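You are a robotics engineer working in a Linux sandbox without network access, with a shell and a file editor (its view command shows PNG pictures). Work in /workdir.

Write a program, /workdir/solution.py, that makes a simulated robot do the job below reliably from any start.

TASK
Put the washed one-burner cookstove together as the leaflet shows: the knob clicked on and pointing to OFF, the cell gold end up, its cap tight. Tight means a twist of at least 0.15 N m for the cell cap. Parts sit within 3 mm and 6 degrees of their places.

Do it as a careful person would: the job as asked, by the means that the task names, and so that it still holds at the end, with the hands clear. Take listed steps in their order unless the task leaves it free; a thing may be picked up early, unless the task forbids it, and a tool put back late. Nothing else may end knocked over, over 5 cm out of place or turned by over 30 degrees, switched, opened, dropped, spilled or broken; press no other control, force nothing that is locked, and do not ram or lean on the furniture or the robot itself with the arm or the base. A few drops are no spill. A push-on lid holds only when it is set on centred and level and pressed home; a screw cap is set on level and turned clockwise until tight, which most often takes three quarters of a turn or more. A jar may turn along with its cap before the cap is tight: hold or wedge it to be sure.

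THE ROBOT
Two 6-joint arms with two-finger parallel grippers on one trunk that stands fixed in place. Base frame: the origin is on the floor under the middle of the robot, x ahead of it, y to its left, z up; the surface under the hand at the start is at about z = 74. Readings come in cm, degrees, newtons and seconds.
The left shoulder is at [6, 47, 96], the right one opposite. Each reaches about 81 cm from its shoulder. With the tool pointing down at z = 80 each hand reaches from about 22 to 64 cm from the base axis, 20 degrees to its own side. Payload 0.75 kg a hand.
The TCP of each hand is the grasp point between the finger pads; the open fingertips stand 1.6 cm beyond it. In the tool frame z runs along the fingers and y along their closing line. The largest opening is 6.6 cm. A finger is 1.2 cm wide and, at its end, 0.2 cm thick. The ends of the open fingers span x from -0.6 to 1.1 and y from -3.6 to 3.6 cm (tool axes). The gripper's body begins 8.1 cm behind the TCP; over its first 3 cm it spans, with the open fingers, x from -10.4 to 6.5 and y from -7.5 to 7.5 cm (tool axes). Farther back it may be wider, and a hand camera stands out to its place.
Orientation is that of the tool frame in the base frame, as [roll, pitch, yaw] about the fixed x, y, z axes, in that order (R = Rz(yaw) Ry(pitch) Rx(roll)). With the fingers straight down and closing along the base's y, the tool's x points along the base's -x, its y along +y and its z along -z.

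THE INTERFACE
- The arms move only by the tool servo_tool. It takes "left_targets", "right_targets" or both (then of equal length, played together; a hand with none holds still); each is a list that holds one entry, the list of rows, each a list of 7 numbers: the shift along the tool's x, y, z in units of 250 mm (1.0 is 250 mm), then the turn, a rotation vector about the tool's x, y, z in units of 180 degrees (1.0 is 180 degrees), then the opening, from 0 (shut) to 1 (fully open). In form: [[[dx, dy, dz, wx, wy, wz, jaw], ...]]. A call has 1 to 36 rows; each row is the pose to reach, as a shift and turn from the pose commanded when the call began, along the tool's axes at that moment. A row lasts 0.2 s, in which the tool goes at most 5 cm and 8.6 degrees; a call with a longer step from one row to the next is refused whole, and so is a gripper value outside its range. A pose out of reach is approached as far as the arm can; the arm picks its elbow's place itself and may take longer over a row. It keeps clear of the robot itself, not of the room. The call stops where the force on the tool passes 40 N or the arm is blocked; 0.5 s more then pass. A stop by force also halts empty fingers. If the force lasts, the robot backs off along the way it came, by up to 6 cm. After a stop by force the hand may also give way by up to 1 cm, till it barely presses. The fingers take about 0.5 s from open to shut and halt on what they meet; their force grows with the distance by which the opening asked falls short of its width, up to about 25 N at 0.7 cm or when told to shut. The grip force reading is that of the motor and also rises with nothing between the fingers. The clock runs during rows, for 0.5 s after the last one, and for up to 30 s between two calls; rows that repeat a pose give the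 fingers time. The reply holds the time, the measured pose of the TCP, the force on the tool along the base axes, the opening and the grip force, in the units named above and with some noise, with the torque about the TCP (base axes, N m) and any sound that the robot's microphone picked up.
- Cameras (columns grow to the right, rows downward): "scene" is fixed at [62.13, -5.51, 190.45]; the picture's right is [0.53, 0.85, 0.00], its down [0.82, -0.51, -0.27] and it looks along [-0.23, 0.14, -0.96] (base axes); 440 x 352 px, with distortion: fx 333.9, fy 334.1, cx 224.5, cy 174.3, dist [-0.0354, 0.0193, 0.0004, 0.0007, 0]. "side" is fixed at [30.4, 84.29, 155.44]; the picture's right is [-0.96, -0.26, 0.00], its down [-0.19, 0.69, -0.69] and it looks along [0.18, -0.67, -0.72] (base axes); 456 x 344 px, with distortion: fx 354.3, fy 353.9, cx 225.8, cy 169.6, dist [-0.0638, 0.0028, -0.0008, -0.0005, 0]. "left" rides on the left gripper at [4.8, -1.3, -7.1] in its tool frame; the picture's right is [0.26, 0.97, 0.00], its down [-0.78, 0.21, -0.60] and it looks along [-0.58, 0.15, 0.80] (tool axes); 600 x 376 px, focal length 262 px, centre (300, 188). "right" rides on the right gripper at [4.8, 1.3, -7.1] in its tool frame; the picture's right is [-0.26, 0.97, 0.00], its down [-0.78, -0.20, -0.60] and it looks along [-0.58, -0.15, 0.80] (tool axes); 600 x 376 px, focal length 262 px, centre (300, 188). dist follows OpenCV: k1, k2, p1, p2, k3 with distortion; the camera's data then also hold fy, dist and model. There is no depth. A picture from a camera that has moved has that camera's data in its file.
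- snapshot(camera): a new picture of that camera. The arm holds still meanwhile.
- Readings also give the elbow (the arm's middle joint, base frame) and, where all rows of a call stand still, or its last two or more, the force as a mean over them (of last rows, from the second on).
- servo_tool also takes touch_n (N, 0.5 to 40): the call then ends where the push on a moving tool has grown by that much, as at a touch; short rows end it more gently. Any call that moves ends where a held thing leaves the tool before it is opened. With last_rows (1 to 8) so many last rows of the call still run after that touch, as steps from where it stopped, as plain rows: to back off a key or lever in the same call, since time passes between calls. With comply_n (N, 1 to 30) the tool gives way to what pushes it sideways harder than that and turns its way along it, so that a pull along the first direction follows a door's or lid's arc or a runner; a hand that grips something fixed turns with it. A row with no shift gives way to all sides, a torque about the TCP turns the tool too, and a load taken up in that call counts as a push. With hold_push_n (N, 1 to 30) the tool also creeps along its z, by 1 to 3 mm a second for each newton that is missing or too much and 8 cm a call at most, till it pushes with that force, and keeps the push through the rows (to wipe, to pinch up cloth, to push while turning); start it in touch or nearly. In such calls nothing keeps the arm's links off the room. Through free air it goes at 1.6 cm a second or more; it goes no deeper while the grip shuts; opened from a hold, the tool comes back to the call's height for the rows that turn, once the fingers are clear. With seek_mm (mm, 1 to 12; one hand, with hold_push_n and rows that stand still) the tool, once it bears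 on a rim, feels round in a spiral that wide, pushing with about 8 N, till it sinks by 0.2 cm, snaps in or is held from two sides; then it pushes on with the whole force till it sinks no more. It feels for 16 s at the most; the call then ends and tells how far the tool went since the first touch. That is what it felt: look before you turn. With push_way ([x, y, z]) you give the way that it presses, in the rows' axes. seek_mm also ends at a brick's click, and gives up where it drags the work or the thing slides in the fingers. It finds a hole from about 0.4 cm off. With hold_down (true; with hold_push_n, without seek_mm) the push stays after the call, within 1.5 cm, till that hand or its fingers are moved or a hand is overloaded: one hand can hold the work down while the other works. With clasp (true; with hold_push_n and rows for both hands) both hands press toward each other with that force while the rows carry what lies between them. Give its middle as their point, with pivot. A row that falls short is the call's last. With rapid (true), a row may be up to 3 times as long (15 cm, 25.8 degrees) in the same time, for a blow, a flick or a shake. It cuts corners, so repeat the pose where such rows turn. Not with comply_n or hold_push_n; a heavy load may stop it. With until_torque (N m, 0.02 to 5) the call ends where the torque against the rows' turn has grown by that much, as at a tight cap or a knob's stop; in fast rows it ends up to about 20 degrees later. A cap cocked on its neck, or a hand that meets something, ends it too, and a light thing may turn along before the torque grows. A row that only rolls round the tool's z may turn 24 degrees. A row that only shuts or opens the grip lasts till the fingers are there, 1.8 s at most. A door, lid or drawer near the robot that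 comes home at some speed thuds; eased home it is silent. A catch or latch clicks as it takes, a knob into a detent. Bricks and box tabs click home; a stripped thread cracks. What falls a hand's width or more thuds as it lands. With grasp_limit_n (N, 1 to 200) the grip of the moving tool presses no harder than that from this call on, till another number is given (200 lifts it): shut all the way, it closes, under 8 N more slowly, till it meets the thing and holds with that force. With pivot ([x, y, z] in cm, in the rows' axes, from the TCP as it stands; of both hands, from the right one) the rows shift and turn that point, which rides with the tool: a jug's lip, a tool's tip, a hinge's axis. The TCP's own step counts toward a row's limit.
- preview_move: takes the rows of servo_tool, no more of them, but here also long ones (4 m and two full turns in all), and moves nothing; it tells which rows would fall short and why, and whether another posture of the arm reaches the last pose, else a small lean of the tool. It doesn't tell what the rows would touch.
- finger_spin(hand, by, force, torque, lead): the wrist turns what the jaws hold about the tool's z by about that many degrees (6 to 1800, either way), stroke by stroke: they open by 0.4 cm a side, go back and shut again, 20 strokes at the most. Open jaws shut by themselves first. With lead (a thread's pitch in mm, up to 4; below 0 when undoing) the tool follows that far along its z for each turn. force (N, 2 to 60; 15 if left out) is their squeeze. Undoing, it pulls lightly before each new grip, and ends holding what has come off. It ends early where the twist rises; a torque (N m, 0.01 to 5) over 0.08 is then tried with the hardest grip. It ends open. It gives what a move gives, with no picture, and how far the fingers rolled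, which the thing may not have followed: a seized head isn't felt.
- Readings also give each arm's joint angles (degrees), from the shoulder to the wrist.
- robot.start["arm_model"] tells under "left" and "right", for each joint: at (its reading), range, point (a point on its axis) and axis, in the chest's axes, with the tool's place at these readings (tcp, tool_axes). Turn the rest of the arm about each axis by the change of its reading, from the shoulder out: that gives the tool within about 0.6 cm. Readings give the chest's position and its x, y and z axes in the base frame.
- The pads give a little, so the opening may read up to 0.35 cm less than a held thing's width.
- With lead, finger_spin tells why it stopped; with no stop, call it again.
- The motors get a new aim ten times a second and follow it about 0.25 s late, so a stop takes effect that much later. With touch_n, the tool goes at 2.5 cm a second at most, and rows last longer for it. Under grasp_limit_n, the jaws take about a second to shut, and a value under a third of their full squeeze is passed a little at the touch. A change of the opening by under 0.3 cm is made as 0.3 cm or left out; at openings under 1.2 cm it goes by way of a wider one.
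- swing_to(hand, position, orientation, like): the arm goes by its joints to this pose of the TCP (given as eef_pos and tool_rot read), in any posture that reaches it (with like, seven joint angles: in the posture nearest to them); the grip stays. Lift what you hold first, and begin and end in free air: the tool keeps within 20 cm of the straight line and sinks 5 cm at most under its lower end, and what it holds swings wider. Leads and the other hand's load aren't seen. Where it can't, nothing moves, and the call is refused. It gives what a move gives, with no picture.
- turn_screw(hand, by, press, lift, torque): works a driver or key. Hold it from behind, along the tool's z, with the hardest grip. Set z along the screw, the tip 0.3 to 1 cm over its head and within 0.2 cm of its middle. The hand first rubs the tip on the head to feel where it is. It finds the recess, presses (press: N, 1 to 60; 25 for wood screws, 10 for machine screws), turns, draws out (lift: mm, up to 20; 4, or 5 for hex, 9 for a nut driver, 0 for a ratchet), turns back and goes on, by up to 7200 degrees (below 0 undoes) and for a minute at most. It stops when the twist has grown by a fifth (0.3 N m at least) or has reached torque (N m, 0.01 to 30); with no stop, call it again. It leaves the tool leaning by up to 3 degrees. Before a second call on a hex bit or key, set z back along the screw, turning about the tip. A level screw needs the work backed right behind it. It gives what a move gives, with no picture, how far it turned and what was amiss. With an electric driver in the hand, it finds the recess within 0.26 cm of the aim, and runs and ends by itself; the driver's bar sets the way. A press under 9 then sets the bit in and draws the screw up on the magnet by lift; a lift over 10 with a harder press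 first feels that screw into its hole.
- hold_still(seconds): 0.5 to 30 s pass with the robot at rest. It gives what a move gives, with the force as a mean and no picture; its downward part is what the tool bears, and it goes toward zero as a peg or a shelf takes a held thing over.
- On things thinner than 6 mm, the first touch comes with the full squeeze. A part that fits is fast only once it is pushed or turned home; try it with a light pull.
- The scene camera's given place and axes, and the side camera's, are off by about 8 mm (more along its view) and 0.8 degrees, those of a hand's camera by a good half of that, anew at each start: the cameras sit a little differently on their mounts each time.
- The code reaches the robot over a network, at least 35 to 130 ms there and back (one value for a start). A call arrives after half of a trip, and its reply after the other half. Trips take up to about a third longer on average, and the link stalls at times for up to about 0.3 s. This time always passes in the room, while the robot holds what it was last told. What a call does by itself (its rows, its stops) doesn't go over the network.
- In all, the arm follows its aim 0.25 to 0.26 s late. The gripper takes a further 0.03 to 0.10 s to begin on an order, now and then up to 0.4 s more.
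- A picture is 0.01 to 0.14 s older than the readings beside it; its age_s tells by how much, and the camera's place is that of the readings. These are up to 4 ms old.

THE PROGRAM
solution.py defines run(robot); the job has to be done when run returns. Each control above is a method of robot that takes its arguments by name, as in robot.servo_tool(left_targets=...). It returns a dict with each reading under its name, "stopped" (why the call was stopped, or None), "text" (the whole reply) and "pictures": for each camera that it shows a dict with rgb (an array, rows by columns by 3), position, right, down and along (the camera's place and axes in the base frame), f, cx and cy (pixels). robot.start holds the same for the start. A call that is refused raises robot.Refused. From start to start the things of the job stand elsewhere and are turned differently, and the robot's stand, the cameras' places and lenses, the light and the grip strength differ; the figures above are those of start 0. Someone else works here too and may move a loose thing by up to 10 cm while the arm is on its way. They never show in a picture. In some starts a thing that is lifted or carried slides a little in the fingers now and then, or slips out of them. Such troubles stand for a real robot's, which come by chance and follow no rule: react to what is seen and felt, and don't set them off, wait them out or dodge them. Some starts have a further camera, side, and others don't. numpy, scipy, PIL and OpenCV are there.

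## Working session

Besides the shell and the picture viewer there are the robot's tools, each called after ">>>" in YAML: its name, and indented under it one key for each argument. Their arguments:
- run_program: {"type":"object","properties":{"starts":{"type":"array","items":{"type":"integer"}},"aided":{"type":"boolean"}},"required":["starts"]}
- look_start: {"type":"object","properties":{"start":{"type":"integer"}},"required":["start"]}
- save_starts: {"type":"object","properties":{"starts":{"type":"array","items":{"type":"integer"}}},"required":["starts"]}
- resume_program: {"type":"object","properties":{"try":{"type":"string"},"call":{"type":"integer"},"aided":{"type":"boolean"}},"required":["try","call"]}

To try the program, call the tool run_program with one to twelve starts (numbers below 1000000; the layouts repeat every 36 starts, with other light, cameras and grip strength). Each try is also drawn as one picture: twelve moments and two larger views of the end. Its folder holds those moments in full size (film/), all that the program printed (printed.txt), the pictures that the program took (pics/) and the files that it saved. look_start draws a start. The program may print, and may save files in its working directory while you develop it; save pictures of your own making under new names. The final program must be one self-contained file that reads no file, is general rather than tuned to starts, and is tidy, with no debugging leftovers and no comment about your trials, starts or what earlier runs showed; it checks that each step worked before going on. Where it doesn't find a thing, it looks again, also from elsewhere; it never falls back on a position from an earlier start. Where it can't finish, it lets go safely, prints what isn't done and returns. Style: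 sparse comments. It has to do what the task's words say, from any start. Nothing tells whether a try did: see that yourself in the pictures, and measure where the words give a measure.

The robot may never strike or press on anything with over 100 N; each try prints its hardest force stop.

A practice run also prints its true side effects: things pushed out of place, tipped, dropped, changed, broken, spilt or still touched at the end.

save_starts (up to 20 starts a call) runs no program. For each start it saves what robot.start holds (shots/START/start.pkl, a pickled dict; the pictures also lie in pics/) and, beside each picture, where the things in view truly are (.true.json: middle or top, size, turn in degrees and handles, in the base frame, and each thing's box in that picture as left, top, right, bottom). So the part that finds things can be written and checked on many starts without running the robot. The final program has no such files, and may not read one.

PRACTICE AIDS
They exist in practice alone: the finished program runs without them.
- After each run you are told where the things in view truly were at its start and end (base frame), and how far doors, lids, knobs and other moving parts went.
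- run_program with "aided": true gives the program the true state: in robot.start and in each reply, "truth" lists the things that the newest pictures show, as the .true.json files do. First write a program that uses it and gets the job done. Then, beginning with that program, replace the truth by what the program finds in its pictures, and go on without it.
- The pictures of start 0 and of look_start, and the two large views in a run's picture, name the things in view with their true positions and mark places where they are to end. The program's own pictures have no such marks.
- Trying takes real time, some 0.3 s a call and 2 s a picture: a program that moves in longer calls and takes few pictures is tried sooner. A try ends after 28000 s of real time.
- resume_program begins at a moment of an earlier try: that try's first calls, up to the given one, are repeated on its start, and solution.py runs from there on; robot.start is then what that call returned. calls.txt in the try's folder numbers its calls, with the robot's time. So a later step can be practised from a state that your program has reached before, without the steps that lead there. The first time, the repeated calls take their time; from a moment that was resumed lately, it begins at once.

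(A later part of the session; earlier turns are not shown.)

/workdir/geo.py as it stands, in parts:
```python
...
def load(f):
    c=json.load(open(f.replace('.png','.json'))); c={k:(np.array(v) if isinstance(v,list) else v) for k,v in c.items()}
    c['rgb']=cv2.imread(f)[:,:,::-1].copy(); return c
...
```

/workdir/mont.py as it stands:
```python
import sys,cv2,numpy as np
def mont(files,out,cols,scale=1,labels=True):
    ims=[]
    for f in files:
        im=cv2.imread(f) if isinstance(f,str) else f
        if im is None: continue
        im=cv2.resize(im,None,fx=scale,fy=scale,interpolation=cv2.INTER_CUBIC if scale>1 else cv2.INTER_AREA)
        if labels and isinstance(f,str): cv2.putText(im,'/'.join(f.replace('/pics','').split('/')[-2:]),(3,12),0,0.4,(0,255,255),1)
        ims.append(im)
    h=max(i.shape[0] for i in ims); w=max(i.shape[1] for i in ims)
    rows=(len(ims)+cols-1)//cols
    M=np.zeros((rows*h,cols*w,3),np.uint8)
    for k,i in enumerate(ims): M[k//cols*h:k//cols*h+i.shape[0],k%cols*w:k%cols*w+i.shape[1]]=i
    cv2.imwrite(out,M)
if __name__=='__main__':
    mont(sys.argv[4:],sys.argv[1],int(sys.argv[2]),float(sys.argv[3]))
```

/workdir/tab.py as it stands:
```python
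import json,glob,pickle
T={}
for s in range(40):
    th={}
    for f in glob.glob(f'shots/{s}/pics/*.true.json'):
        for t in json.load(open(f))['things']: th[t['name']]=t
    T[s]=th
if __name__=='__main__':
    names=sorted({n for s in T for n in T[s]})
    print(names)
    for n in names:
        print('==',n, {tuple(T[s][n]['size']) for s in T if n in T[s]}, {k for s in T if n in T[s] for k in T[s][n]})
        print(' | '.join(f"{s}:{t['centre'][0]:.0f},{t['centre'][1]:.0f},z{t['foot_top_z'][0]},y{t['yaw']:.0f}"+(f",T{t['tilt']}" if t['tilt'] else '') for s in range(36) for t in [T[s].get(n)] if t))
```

View /workdir/v/a.png

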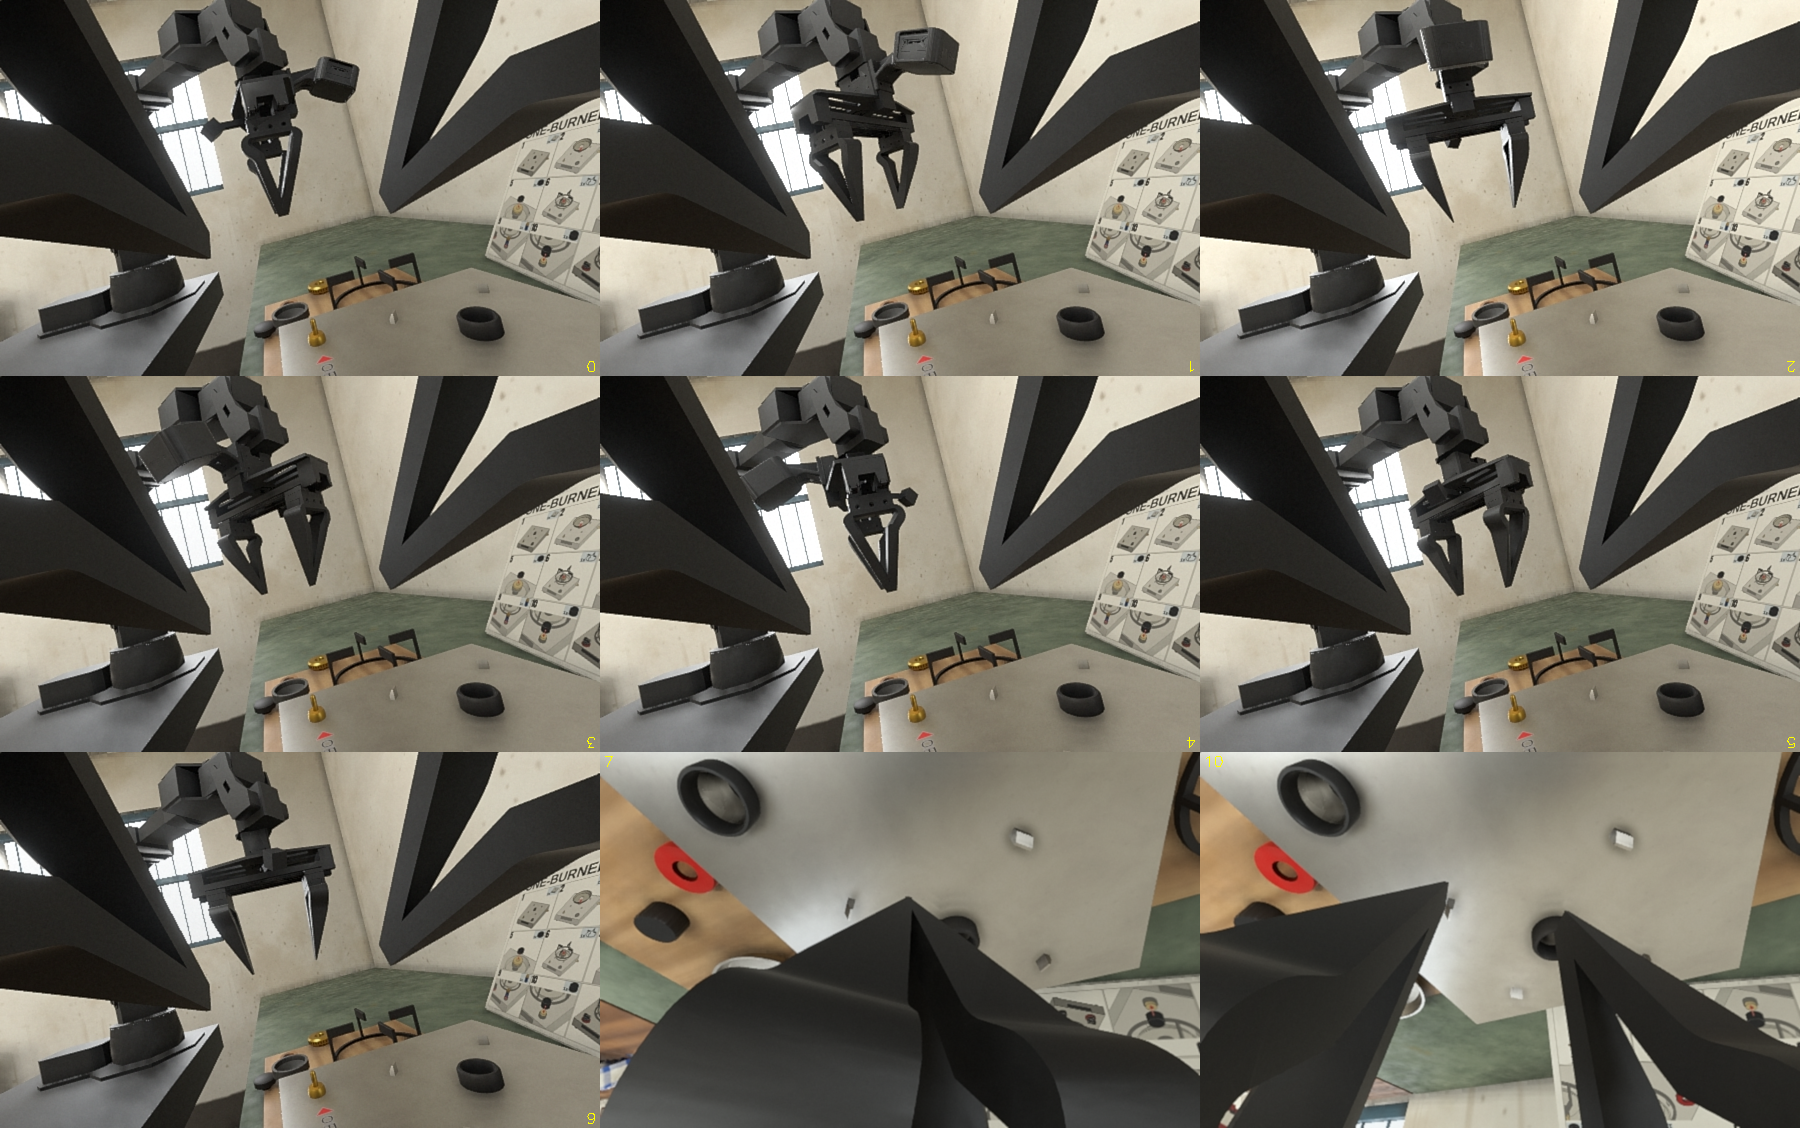

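View /workdir/v/b.png

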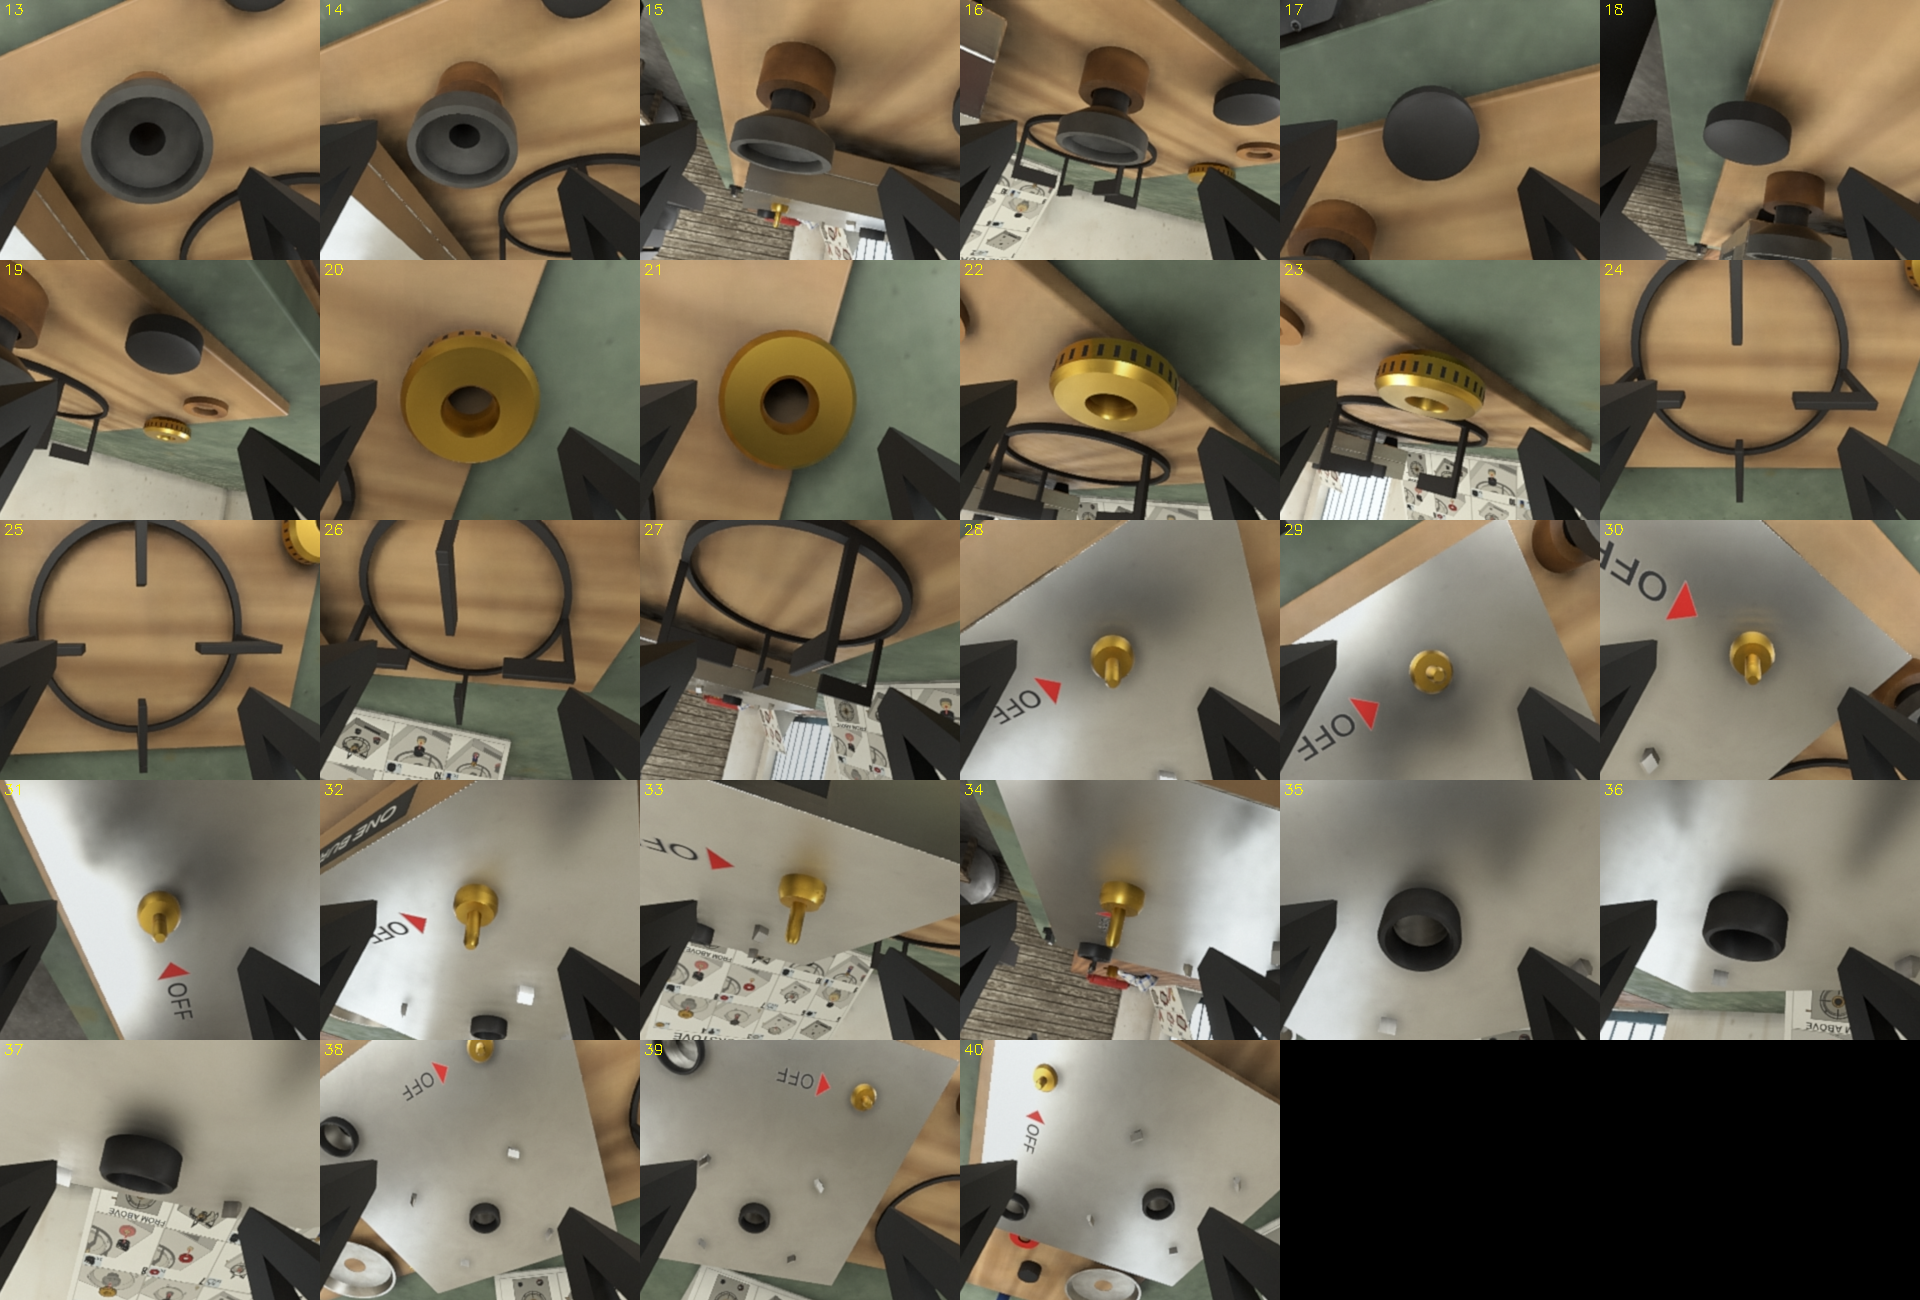

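View /workdir/v/c.png

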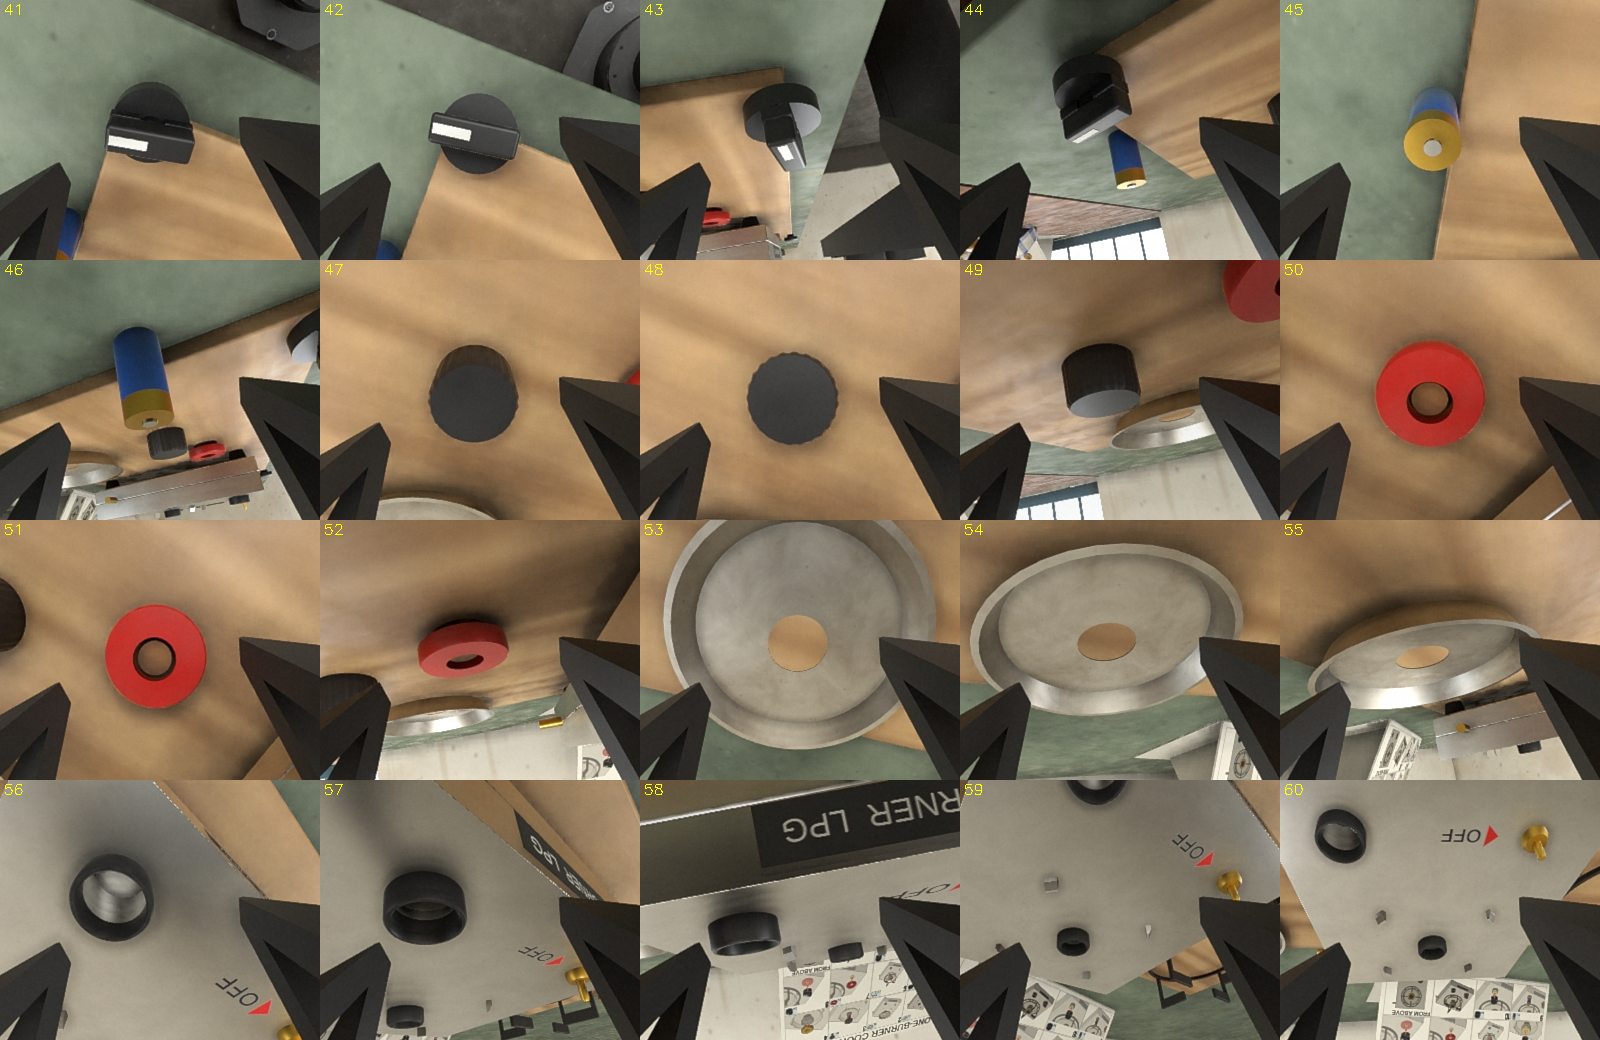

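```bash
cd /workdir && python3 -c "
import cv2,glob,numpy as np,pickle
from mont import mont
log=pickle.load(open('runs/011_start0/log.pkl','rb'))
ims=[]
for i,(x,y),h in [(28,(152,140),40),(29,(151,152),40),(30,(152,138),40),(31,(160,138),40),(32,(155,136),40),(33,(160,128),40),(34,(160,132),40),(41,(150,125),55),(43,(142,125),55),(44,(132,100),55),(49,(140,120),55),(56,(112,118),55),(57,(105,126),55),(35,(140,148),55),(58,(105,152),55)]:
    im=log[i]['pic']['rgb'][:,:,::-1][y-h:y+h,x+150-h:x+150+h]
    if h>50: im=(255*(im/255.)**0.55).astype(np.uint8)
    im=cv2.resize(im,(320,320),interpolation=cv2.INTER_CUBIC)
    cv2.putText(im,str(i),(3,14),0,.5,(0,255,255)); ims.append(im)
mont(ims,'v/a.png',5,1)
"
```

```text
(no output)
```

View /workdir/v/a.png

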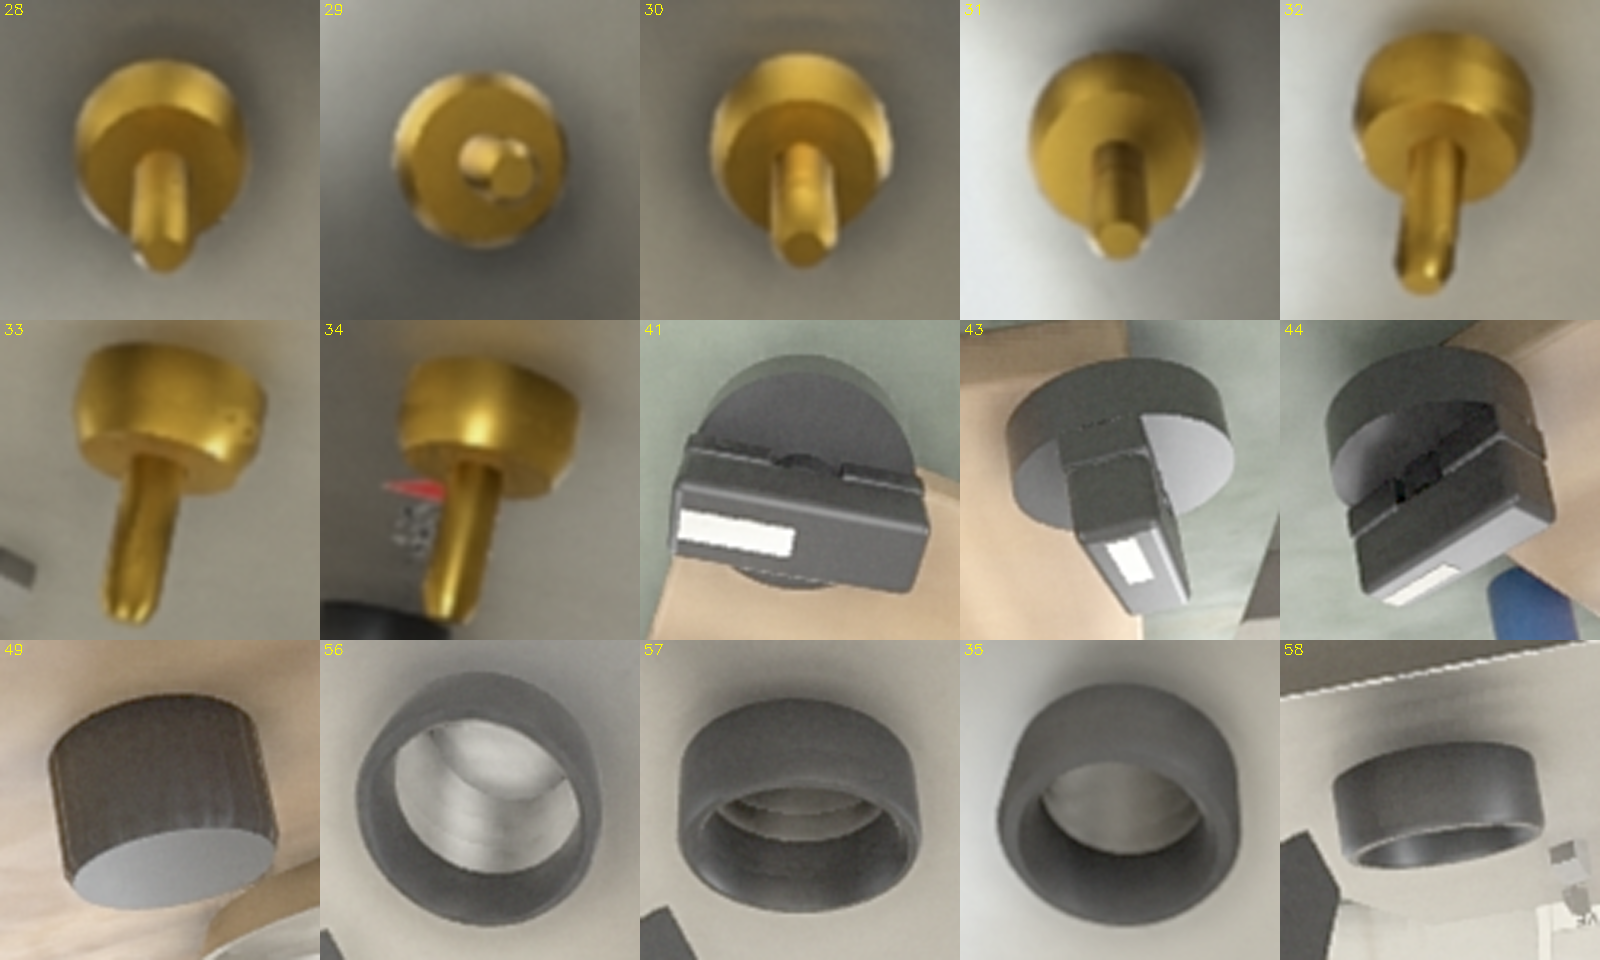

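```bash
cd /workdir
mkdir -p src && cat > src/a_geometry.py <<'E'
"""Puts the one-burner cookstove together. Lengths are in cm, angles in degrees unless a name says otherwise."""
import itertools

import cv2
import numpy as np
from scipy.spatial import ConvexHull
from scipy.spatial.transform import Rotation

# ---------------------------------------------------------------- poses

X, Y, Z = np.eye(3)


def unit(v):
    return v / (np.linalg.norm(v, axis=-1, keepdims=True) + 1e-12)


def turn(axis, degrees):
    return cv2.Rodrigues(np.radians(degrees) * np.asarray(axis, float))[0]


def turn_vector(R):
    return Rotation.from_matrix(R).as_rotvec(degrees=True)


def angle(a, b):
    return np.degrees(np.arctan2(np.linalg.norm(np.cross(a, b)), np.dot(a, b)))


def turn_onto(a, b):
    axis = np.cross(a, b)
    return turn(unit(axis) if np.linalg.norm(axis) > 1e-9 else X, angle(a, b))


def heading(v):
    return np.degrees(np.arctan2(v[1], v[0]))


def wrap(degrees, period=360):
    return (degrees + period / 2) % period - period / 2


def pose(p=(0, 0, 0), R=np.eye(3)):
    T = np.eye(4)
    T[:3, :3], T[:3, 3] = R, p
    return T


def inv(T):
    return pose(-T[:3, :3].T @ T[:3, 3], T[:3, :3].T)


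def carry(T, points):
    return np.asarray(points, float) @ T[:3, :3].T + T[:3, 3]


def nudged(T, step):
    """T shifted by step[:3] and turned about its own origin by step[3:], both in the outer axes."""
    return pose(T[:3, 3] + step[:3], turn(step[3:], 1) @ T[:3, :3])


def offset(T, base):
    return np.r_[T[:3, 3] - base[:3, 3], turn_vector(T[:3, :3] @ base[:3, :3].T)]


def raised(T, height):
    return pose(height * Z) @ T


# ---------------------------------------------------------------- solids

class Lathe:
    """A solid of revolution about a vertical axis; the profile is a closed polygon of (radius, height)."""

    def __init__(self, material, profile, at=(0, 0), marked=True):
        self.material, self.marked = material, marked
        self.at = np.array([*at, 0.])
        self.a = np.array(profile, float)
        self.d = np.roll(self.a, -1, 0) - self.a
        low, high = self.a[:, 1].min(), self.a[:, 1].max()
        self.middle = self.at + Z * (low + high) / 2
        self.bound = np.hypot(self.a[:, 0].max(), (high - low) / 2)
        self.corners = np.vstack([self.circle(r, z, 24)[0] for r, z in self.a])

    def circle(self, r, z, count):
        t = (np.arange(count) + .5) * 2 * np.pi / count
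        out = np.c_[np.cos(t), np.sin(t), 0 * t]
        return self.at + r * out + z * Z, np.cross(Z, out)

    def distance(self, points):
        p = points - self.at
        r, z = np.hypot(p[:, :1], p[:, 1:2]) - self.a[:, 0], p[:, 2:] - self.a[:, 1]
        dr, dz = self.d.T
        t = np.clip((r * dr + z * dz) / (dr * dr + dz * dz), 0, 1)
        gap = np.hypot(r - t * dr, z - t * dz)[:, 2 * self.a[:, 0] + dr > 0].min(1)
        crossings = ((z < 0) != (z < dz)) & ((r * dz < z * dr) == (dz > 0))
        return np.where(crossings.sum(1) % 2, -gap, gap)

    def hit(self, eye, rays):
        o = eye - self.at
        A, B, C = (rays[:, :2] ** 2).sum(1)[:, None], (rays[:, :2] @ o[:2])[:, None], o[:2] @ o[:2]
        (r0, z0), (dr, dz), rise = self.a.T, self.d.T, rays[:, 2:]
        flat = np.abs(dz) < 1e-6
        with np.errstate(all='ignore'):
            slope = dr / np.where(flat, 1, dz)
            r, g = r0 + slope * (o[2] - z0), slope * rise
            a, b = A - g * g, B - r * g
            root = np.sqrt(b * b - a * (C - r * r))
            best = np.full(len(rays), np.inf)
            for t in ((-b - root) / a, (-b + root) / a):
                t = np.where(flat, (z0 - o[2]) / rise, t)
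                along = np.where(flat, (np.sqrt(A * t * t + 2 * B * t + C) - r0) / dr, (o[2] + t * rise - z0) / dz)
                best = np.minimum(best, np.where((along >= 0) & (along <= 1) & (t > 0), t, np.inf).min(1))
        return best

    def edges(self, eye, spacing):
        found = [self.circle(r, z, int(np.clip(6.3 * r / spacing, 10, 140))) for r, z in self.a if r > 0]
        o = eye - self.at
        for (r, z), (dr, dz) in zip(self.a, self.d):
            if abs(dz) < 1e-6 or r + dr / 2 <= 0:
                continue
            cosine = (r + dr / dz * (o[2] - z)) / (np.hypot(o[0], o[1]) + 1e-9)
            if abs(cosine) < 1:
                for t in np.arctan2(o[1], o[0]) + np.arccos(cosine) * np.array([-1, 1]):
                    out = np.array([np.cos(t), np.sin(t), 0])
                    found.append(dotted(self.at + r * out + z * Z, dr * out + dz * Z, spacing))
        return found


class Hull:
    """A convex solid given by its corners."""

    def __init__(self, material, corners, marked=True):
        self.material, self.marked = material, marked
        self.corners = np.array(corners, float)
        self.middle = self.corners.mean(0)
        self.bound = np.linalg.norm(self.corners - self.middle, axis=1).max()
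        hull = ConvexHull(self.corners)
        self.planes = np.unique(hull.equations.round(7), axis=0)
        self.lines = [self.corners[np.delete(hull.simplices[i], k)]
                      for i, beside in enumerate(hull.neighbors) for k, j in enumerate(beside)
                      if i < j and hull.equations[i, :3] @ hull.equations[j, :3] < .97]

    def distance(self, points):
        return (points @ self.planes[:, :3].T + self.planes[:, 3]).max(1)

    def hit(self, eye, rays):
        closing = rays @ self.planes[:, :3].T + 1e-12
        t = -(self.planes[:, :3] @ eye + self.planes[:, 3]) / closing
        enter, leave = np.where(closing < 0, t, 0).max(1), np.where(closing > 0, t, np.inf).min(1)
        return np.where((enter < leave) & (enter > 0), enter, np.inf)

    def edges(self, eye, spacing):
        return [dotted(a, b - a, spacing) for a, b in self.lines]


def dotted(start, span, spacing):
    count = int(np.clip(round(np.linalg.norm(span) / spacing), 1, 110))
    return start + (np.arange(count)[:, None] + .5) / count * span, np.tile(unit(span), (count, 1))


def block(material, xs, ys, zs, yaw=0, marked=True):
    return Hull(material, np.array(list(itertools.product(xs, ys, zs))) @ turn(Z, yaw).T, marked)


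def tube(material, inner, outer, low, high, **more):
    return Lathe(material, [(inner, low), (outer, low), (outer, high), (inner, high)], **more)


class Body:
    """A rigid thing: its solids and its pose."""

    def __init__(self, name, solids, T=None):
        self.name, self.solids, self.T = name, solids, T
        self.corners = np.vstack([s.corners for s in solids])

    def distance(self, points, within=3.):
        local, gap = carry(inv(self.T), points), np.full(len(points), within)
        for solid in self.solids:
            near = np.linalg.norm(local - solid.middle, axis=1) < solid.bound + within
            if near.any():
                gap[near] = np.minimum(gap[near], solid.distance(local[near]))
        return gap


def cast(bodies, eye, rays):
    """For each ray: the distance to, the material of and the number of the first body that it meets."""
    depth, material, owner = np.full(len(rays), np.inf), np.zeros(len(rays), int), np.full(len(rays), -1)
    for k, body in enumerate(bodies):
        o, d = carry(inv(body.T), eye), rays @ body.T[:3, :3]
        for solid in body.solids:
            to = solid.middle - o
            near = np.flatnonzero(to @ to - np.maximum(d @ to, 0) ** 2 < solid.bound ** 2)
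            if len(near):
                t = solid.hit(o, d[near])
                first = t < depth[near]
                near = near[first]
                depth[near], material[near], owner[near] = t[first], solid.material, k
    return depth, material, owner
E
cat > par.py <<'E'
exec(open('src/a_geometry.py').read())
OTHER,DARK,STEEL,MIRROR,WOOD,STAIN,BENCH,BRASS,RED,BLUE,WHITE,IRON=range(12)
P0=dict(sx0=-17.8,sx1=10.2,sy=12.5,sh=7.0,so=1.7,si=1.25,sit=1.45,sz=1.4,wx=-14,wy=-6.5,wo=1.7,wi=1.4,wz=1.4,px=-14,py=6.5,br=.85,br2=.7,bz=.8,bz1=.55,pr=.25,pz=2.4,
 tx=.6,ty0=2.6,ty1=3.5,
 dr=7.25,dri=6.95,drb=6.2,drf=6.0,dh=1.7,dhole=1.85,dt=.15,
 t_s=1.1,t_z1=3.2,t_z2=4.6,t_r=2.9,t_ri=2.45,t_z3=5.1,t_b=.8,t_z4=3.8,t_h=5.8,
 r_s=2.3,r_z1=.6,r_z2=1.65,r_rt=2.55,r_i=1.15,r_h=1.95,r_r=2.9,
 c_s=1.,c_z1=.7,c_z2=1.75,c_h=1.9,c_r=2.0,
 p_o=8.85,p_i=8.25,p_t=.6,p_w=.25,p_in=3.6,p_z=5.6,p_h=7.0,p_li=8.25,p_lo=8.85,
 l_r=2.4,l_i=.95,l_h=.9,
 k_r=1.9,k_z=.8,k_w=.6,k_l=1.8,k_h=2.8,k_a=.2,k_b=1.75,k_c=.2,
 e_r=1.3,e_z=3.6,e_h=4.85,e_n=.4,
 a_r=2.03,a_h=2.35,
 h1x=-11,h1y=19.5,h1o=1.9,h1i=1.3,h1z=2.2,h2x=-11,h2y=36,h2o=1.9,h2i=1.3,h2z=.5,
 fx0=-.6,fz0=1.0,fx1=.7,fz1=1.6,ft=.2,ft0=.2,fX0=-2.3,fX1=2.3,fT=1.8,fT0=1.8)
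def finger(p,s):
    return Hull(DARK,[(p['fx0'],0,p['fz0']),(p['fx0'],s*p['ft0'],p['fz0']),(p['fx1'],0,p['fz1']),(p['fx1'],s*p['ft'],p['fz1']),(p['fX0'],0,-4.5),(p['fX0'],s*p['fT0'],-4.5),(p['fX1'],0,-4.5),(p['fX1'],s*p['fT'],-4.5)])
def shapes(q,name):
    class p: pass
    for k,v in q.items(): setattr(p,k,v)
    S={
    'stove':lambda:[block(STEEL,(p.sx0,p.sx1),(-p.sy,p.sy),(-.02,0)),block(MIRROR,(p.sx0,p.sx1),(-p.sy,p.sy),(-6,-.02),marked=False),
        Lathe(DARK,[(p.si,0),(p.so,0),(p.so,p.sz),(p.sit,p.sz)]),tube(DARK,p.wi,p.wo,0,p.wz,at=(p.wx,p.wy)),
        Lathe(BRASS,[(0,0),(p.br,0),(p.br,p.bz1),(p.br2,p.bz),(p.pr,p.bz),(p.pr,p.pz-.2),(p.pr-.07,p.pz),(0,p.pz)],at=(p.px,p.py)),
        Hull(RED,[(p.px+x,p.py-y,z) for x,y in [(0,p.ty0),(p.tx,p.ty1),(-p.tx,p.ty1)] for z in (0,.02)])],
    'board':lambda:[block(WOOD,(-16.5,16.5),(-41,41),(-1.2,0)),tube(STAIN,p.h1i,p.h1o,0,p.h1z,at=(p.h1x,p.h1y)),tube(STAIN,p.h2i,p.h2o,0,p.h2z,at=(p.h2x,p.h2y))],
    'bench':lambda:[block(BENCH,(0,110),(-70,150),(-3,0),marked=False)],
    'dish':lambda:[Lathe(STEEL,[(p.dhole,0),(p.drb,0),(p.dr,p.dh),(p.dri,p.dh),(p.drf,p.dt),(p.dhole,p.dt)])],
    'tube':lambda:[Lathe(IRON,[(p.t_b,0),(p.t_s,0),(p.t_s,p.t_z1),(p.t_r,p.t_z2),(p.t_r,p.t_h),(p.t_ri,p.t_h),(p.t_ri,p.t_z3),(p.t_b,p.t_z4)])],
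    'ring':lambda:[Lathe(BRASS,[(p.r_i,0),(p.r_s,0),(p.r_s,p.r_z1),(p.r_r,p.r_z1),(p.r_r,p.r_z2),(p.r_rt,p.r_h),(p.r_i,p.r_h)])],
    'top':lambda:[Lathe(DARK,[(0,0),(p.c_s,0),(p.c_s,p.c_z1),(p.c_r,p.c_z1),(p.c_r,p.c_z2),(0,p.c_h)])],
    'pan':lambda:[tube(DARK,p.p_i,p.p_o,0,p.p_t)]+[block(DARK,xs,(-p.p_w,p.p_w),zs,a) for a in (0,90,180,270) for xs,zs in [((p.p_li,p.p_lo),(p.p_t,p.p_z)),((p.p_in,p.p_lo),(p.p_z,p.p_h))]],
    'collar':lambda:[tube(RED,p.l_i,p.l_r,0,p.l_h)],
    'knob':lambda:[tube(DARK,0,p.k_r,0,p.k_z),block(DARK,(-p.k_l,p.k_l),(-p.k_w,p.k_w),(p.k_z,p.k_h)),block(WHITE,(p.k_a,p.k_b),(-p.k_c,p.k_c),(p.k_h,p.k_h+.02))],
    'cell':lambda:[tube(BLUE,0,p.e_r,0,p.e_z),tube(BRASS,0,p.e_r,p.e_z,p.e_h),tube(STEEL,0,p.e_n,p.e_h,5)],
    'cap':lambda:[tube(DARK,0,p.a_r,0,p.a_h)],
    'f+':lambda:[finger(q,1)],'f-':lambda:[finger(q,-1)]}
    return S[name]()
NAMES={'drip dish':'dish','mixing tube':'tube','brass burner ring':'ring','burner top':'top','pan support':'pan','knob collar':'collar','igniter cell':'cell','burner knob':'knob','cell cap':'cap','one-burner stove body':'stove','burner parts board':'board'}
def cam_pose(pic):
    R=np.stack([pic['right'],pic['down'],pic['along']],1); u,_,vt=np.linalg.svd(R)
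    return pose(pic['position'],u@vt)
def tool_pose(r,side): return pose(r[side+'_eef_pos'],Rotation.from_euler('xyz',r[side+'_tool_rot'],degrees=True).as_matrix())
E
python3 -c "
from par import *
import pickle
np.set_printoptions(suppress=True,precision=4)
log=pickle.load(open('runs/011_start0/log.pkl','rb'))
for side in ['left','right']:
    M=np.array([inv(tool_pose(l['r'],side))@cam_pose(l['pic']) for l in log if l['side']==side])
    print(np.median(M,0),M.std(0).max(0)); print(turn_vector(np.median(M,0)[:3,:3]))
print([l['r']['left_gripper_width'] for l in log[7:13]])
from mont import mont
ims=[]
for i in [12,10,47]:
    im=log[i]['pic']['rgb'][:,:,::-1]; im=(255*(im/255.)**0.5).astype(np.uint8); ims.append(im[90:376,100:500])
mont(ims,'v/a.png',3,1.5)
"
```

```text
[[ 0.2571 -0.7755 -0.5765  4.987 ]
 [ 0.9664  0.206   0.1535 -1.275 ]
 [-0.0002 -0.5967  0.8025 -6.9693]
 [ 0.      0.      0.      1.    ]] [0.0006 0.0005 0.0006 0.0164]
[-31.1733 -23.9489  72.3818]
[[-0.2552 -0.7758 -0.577   4.7659]
 [ 0.9669 -0.2051 -0.1516  1.2007]
 [-0.0006 -0.5968  0.8024 -7.094 ]
 [ 0.      0.      0.      1.    ]] [0.0009 0.0006 0.0007 0.0173]
[-25.7281 -33.3286 100.7583]
[0.0, 1.31, 2.6, 4.0, 5.29, 6.6]
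```

View /workdir/v/a.png

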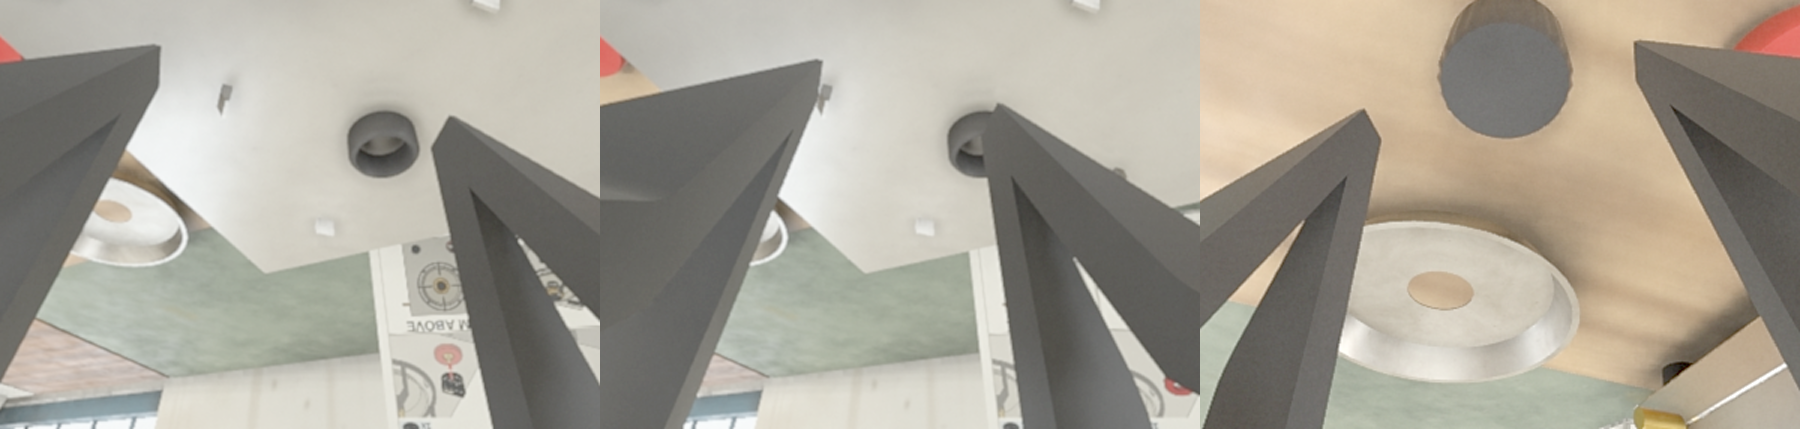

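```bash
cd /workdir && python3 -c "
from par import *
import pickle
np.set_printoptions(suppress=True,precision=3,linewidth=200)
from mont import mont
ims=[]
for side in ['left','right']:
    D=[pickle.load(open(f'shots/{s}/start.pkl','rb')) for s in range(40)]
    M=np.array([inv(tool_pose(d,side))@cam_pose(d['pictures'][side]) for d in D])
    m=pose(M[:,:3,3].mean(0),Rotation.from_matrix(M[:,:3,:3]).mean().as_matrix())
    print(m); O=np.array([offset(x,m) for x in M]); print(O.std(0),abs(O).max(0))
    A=np.array([d['pictures'][side]['rgb'].max(2)<70 for d in D]).mean(0)
    ims.append(cv2.cvtColor((A*255).astype(np.uint8),cv2.COLOR_GRAY2BGR))
mont(ims,'v/a.png',2,1.3)
"
```

```text
[[ 0.256 -0.776 -0.577  4.999]
 [ 0.967  0.205  0.153 -1.271]
 [-0.    -0.597  0.803 -6.968]
 [ 0.     0.     0.     1.   ]]
[0.033 0.017 0.031 0.053 0.062 0.064] [0.169 0.035 0.126 0.169 0.164 0.157]
[[-0.256 -0.776 -0.577  4.765]
 [ 0.967 -0.206 -0.153  1.196]
 [-0.    -0.597  0.803 -7.101]
 [ 0.     0.     0.     1.   ]]
[0.02  0.014 0.015 0.051 0.06  0.046] [0.082 0.04  0.033 0.127 0.154 0.095]
```

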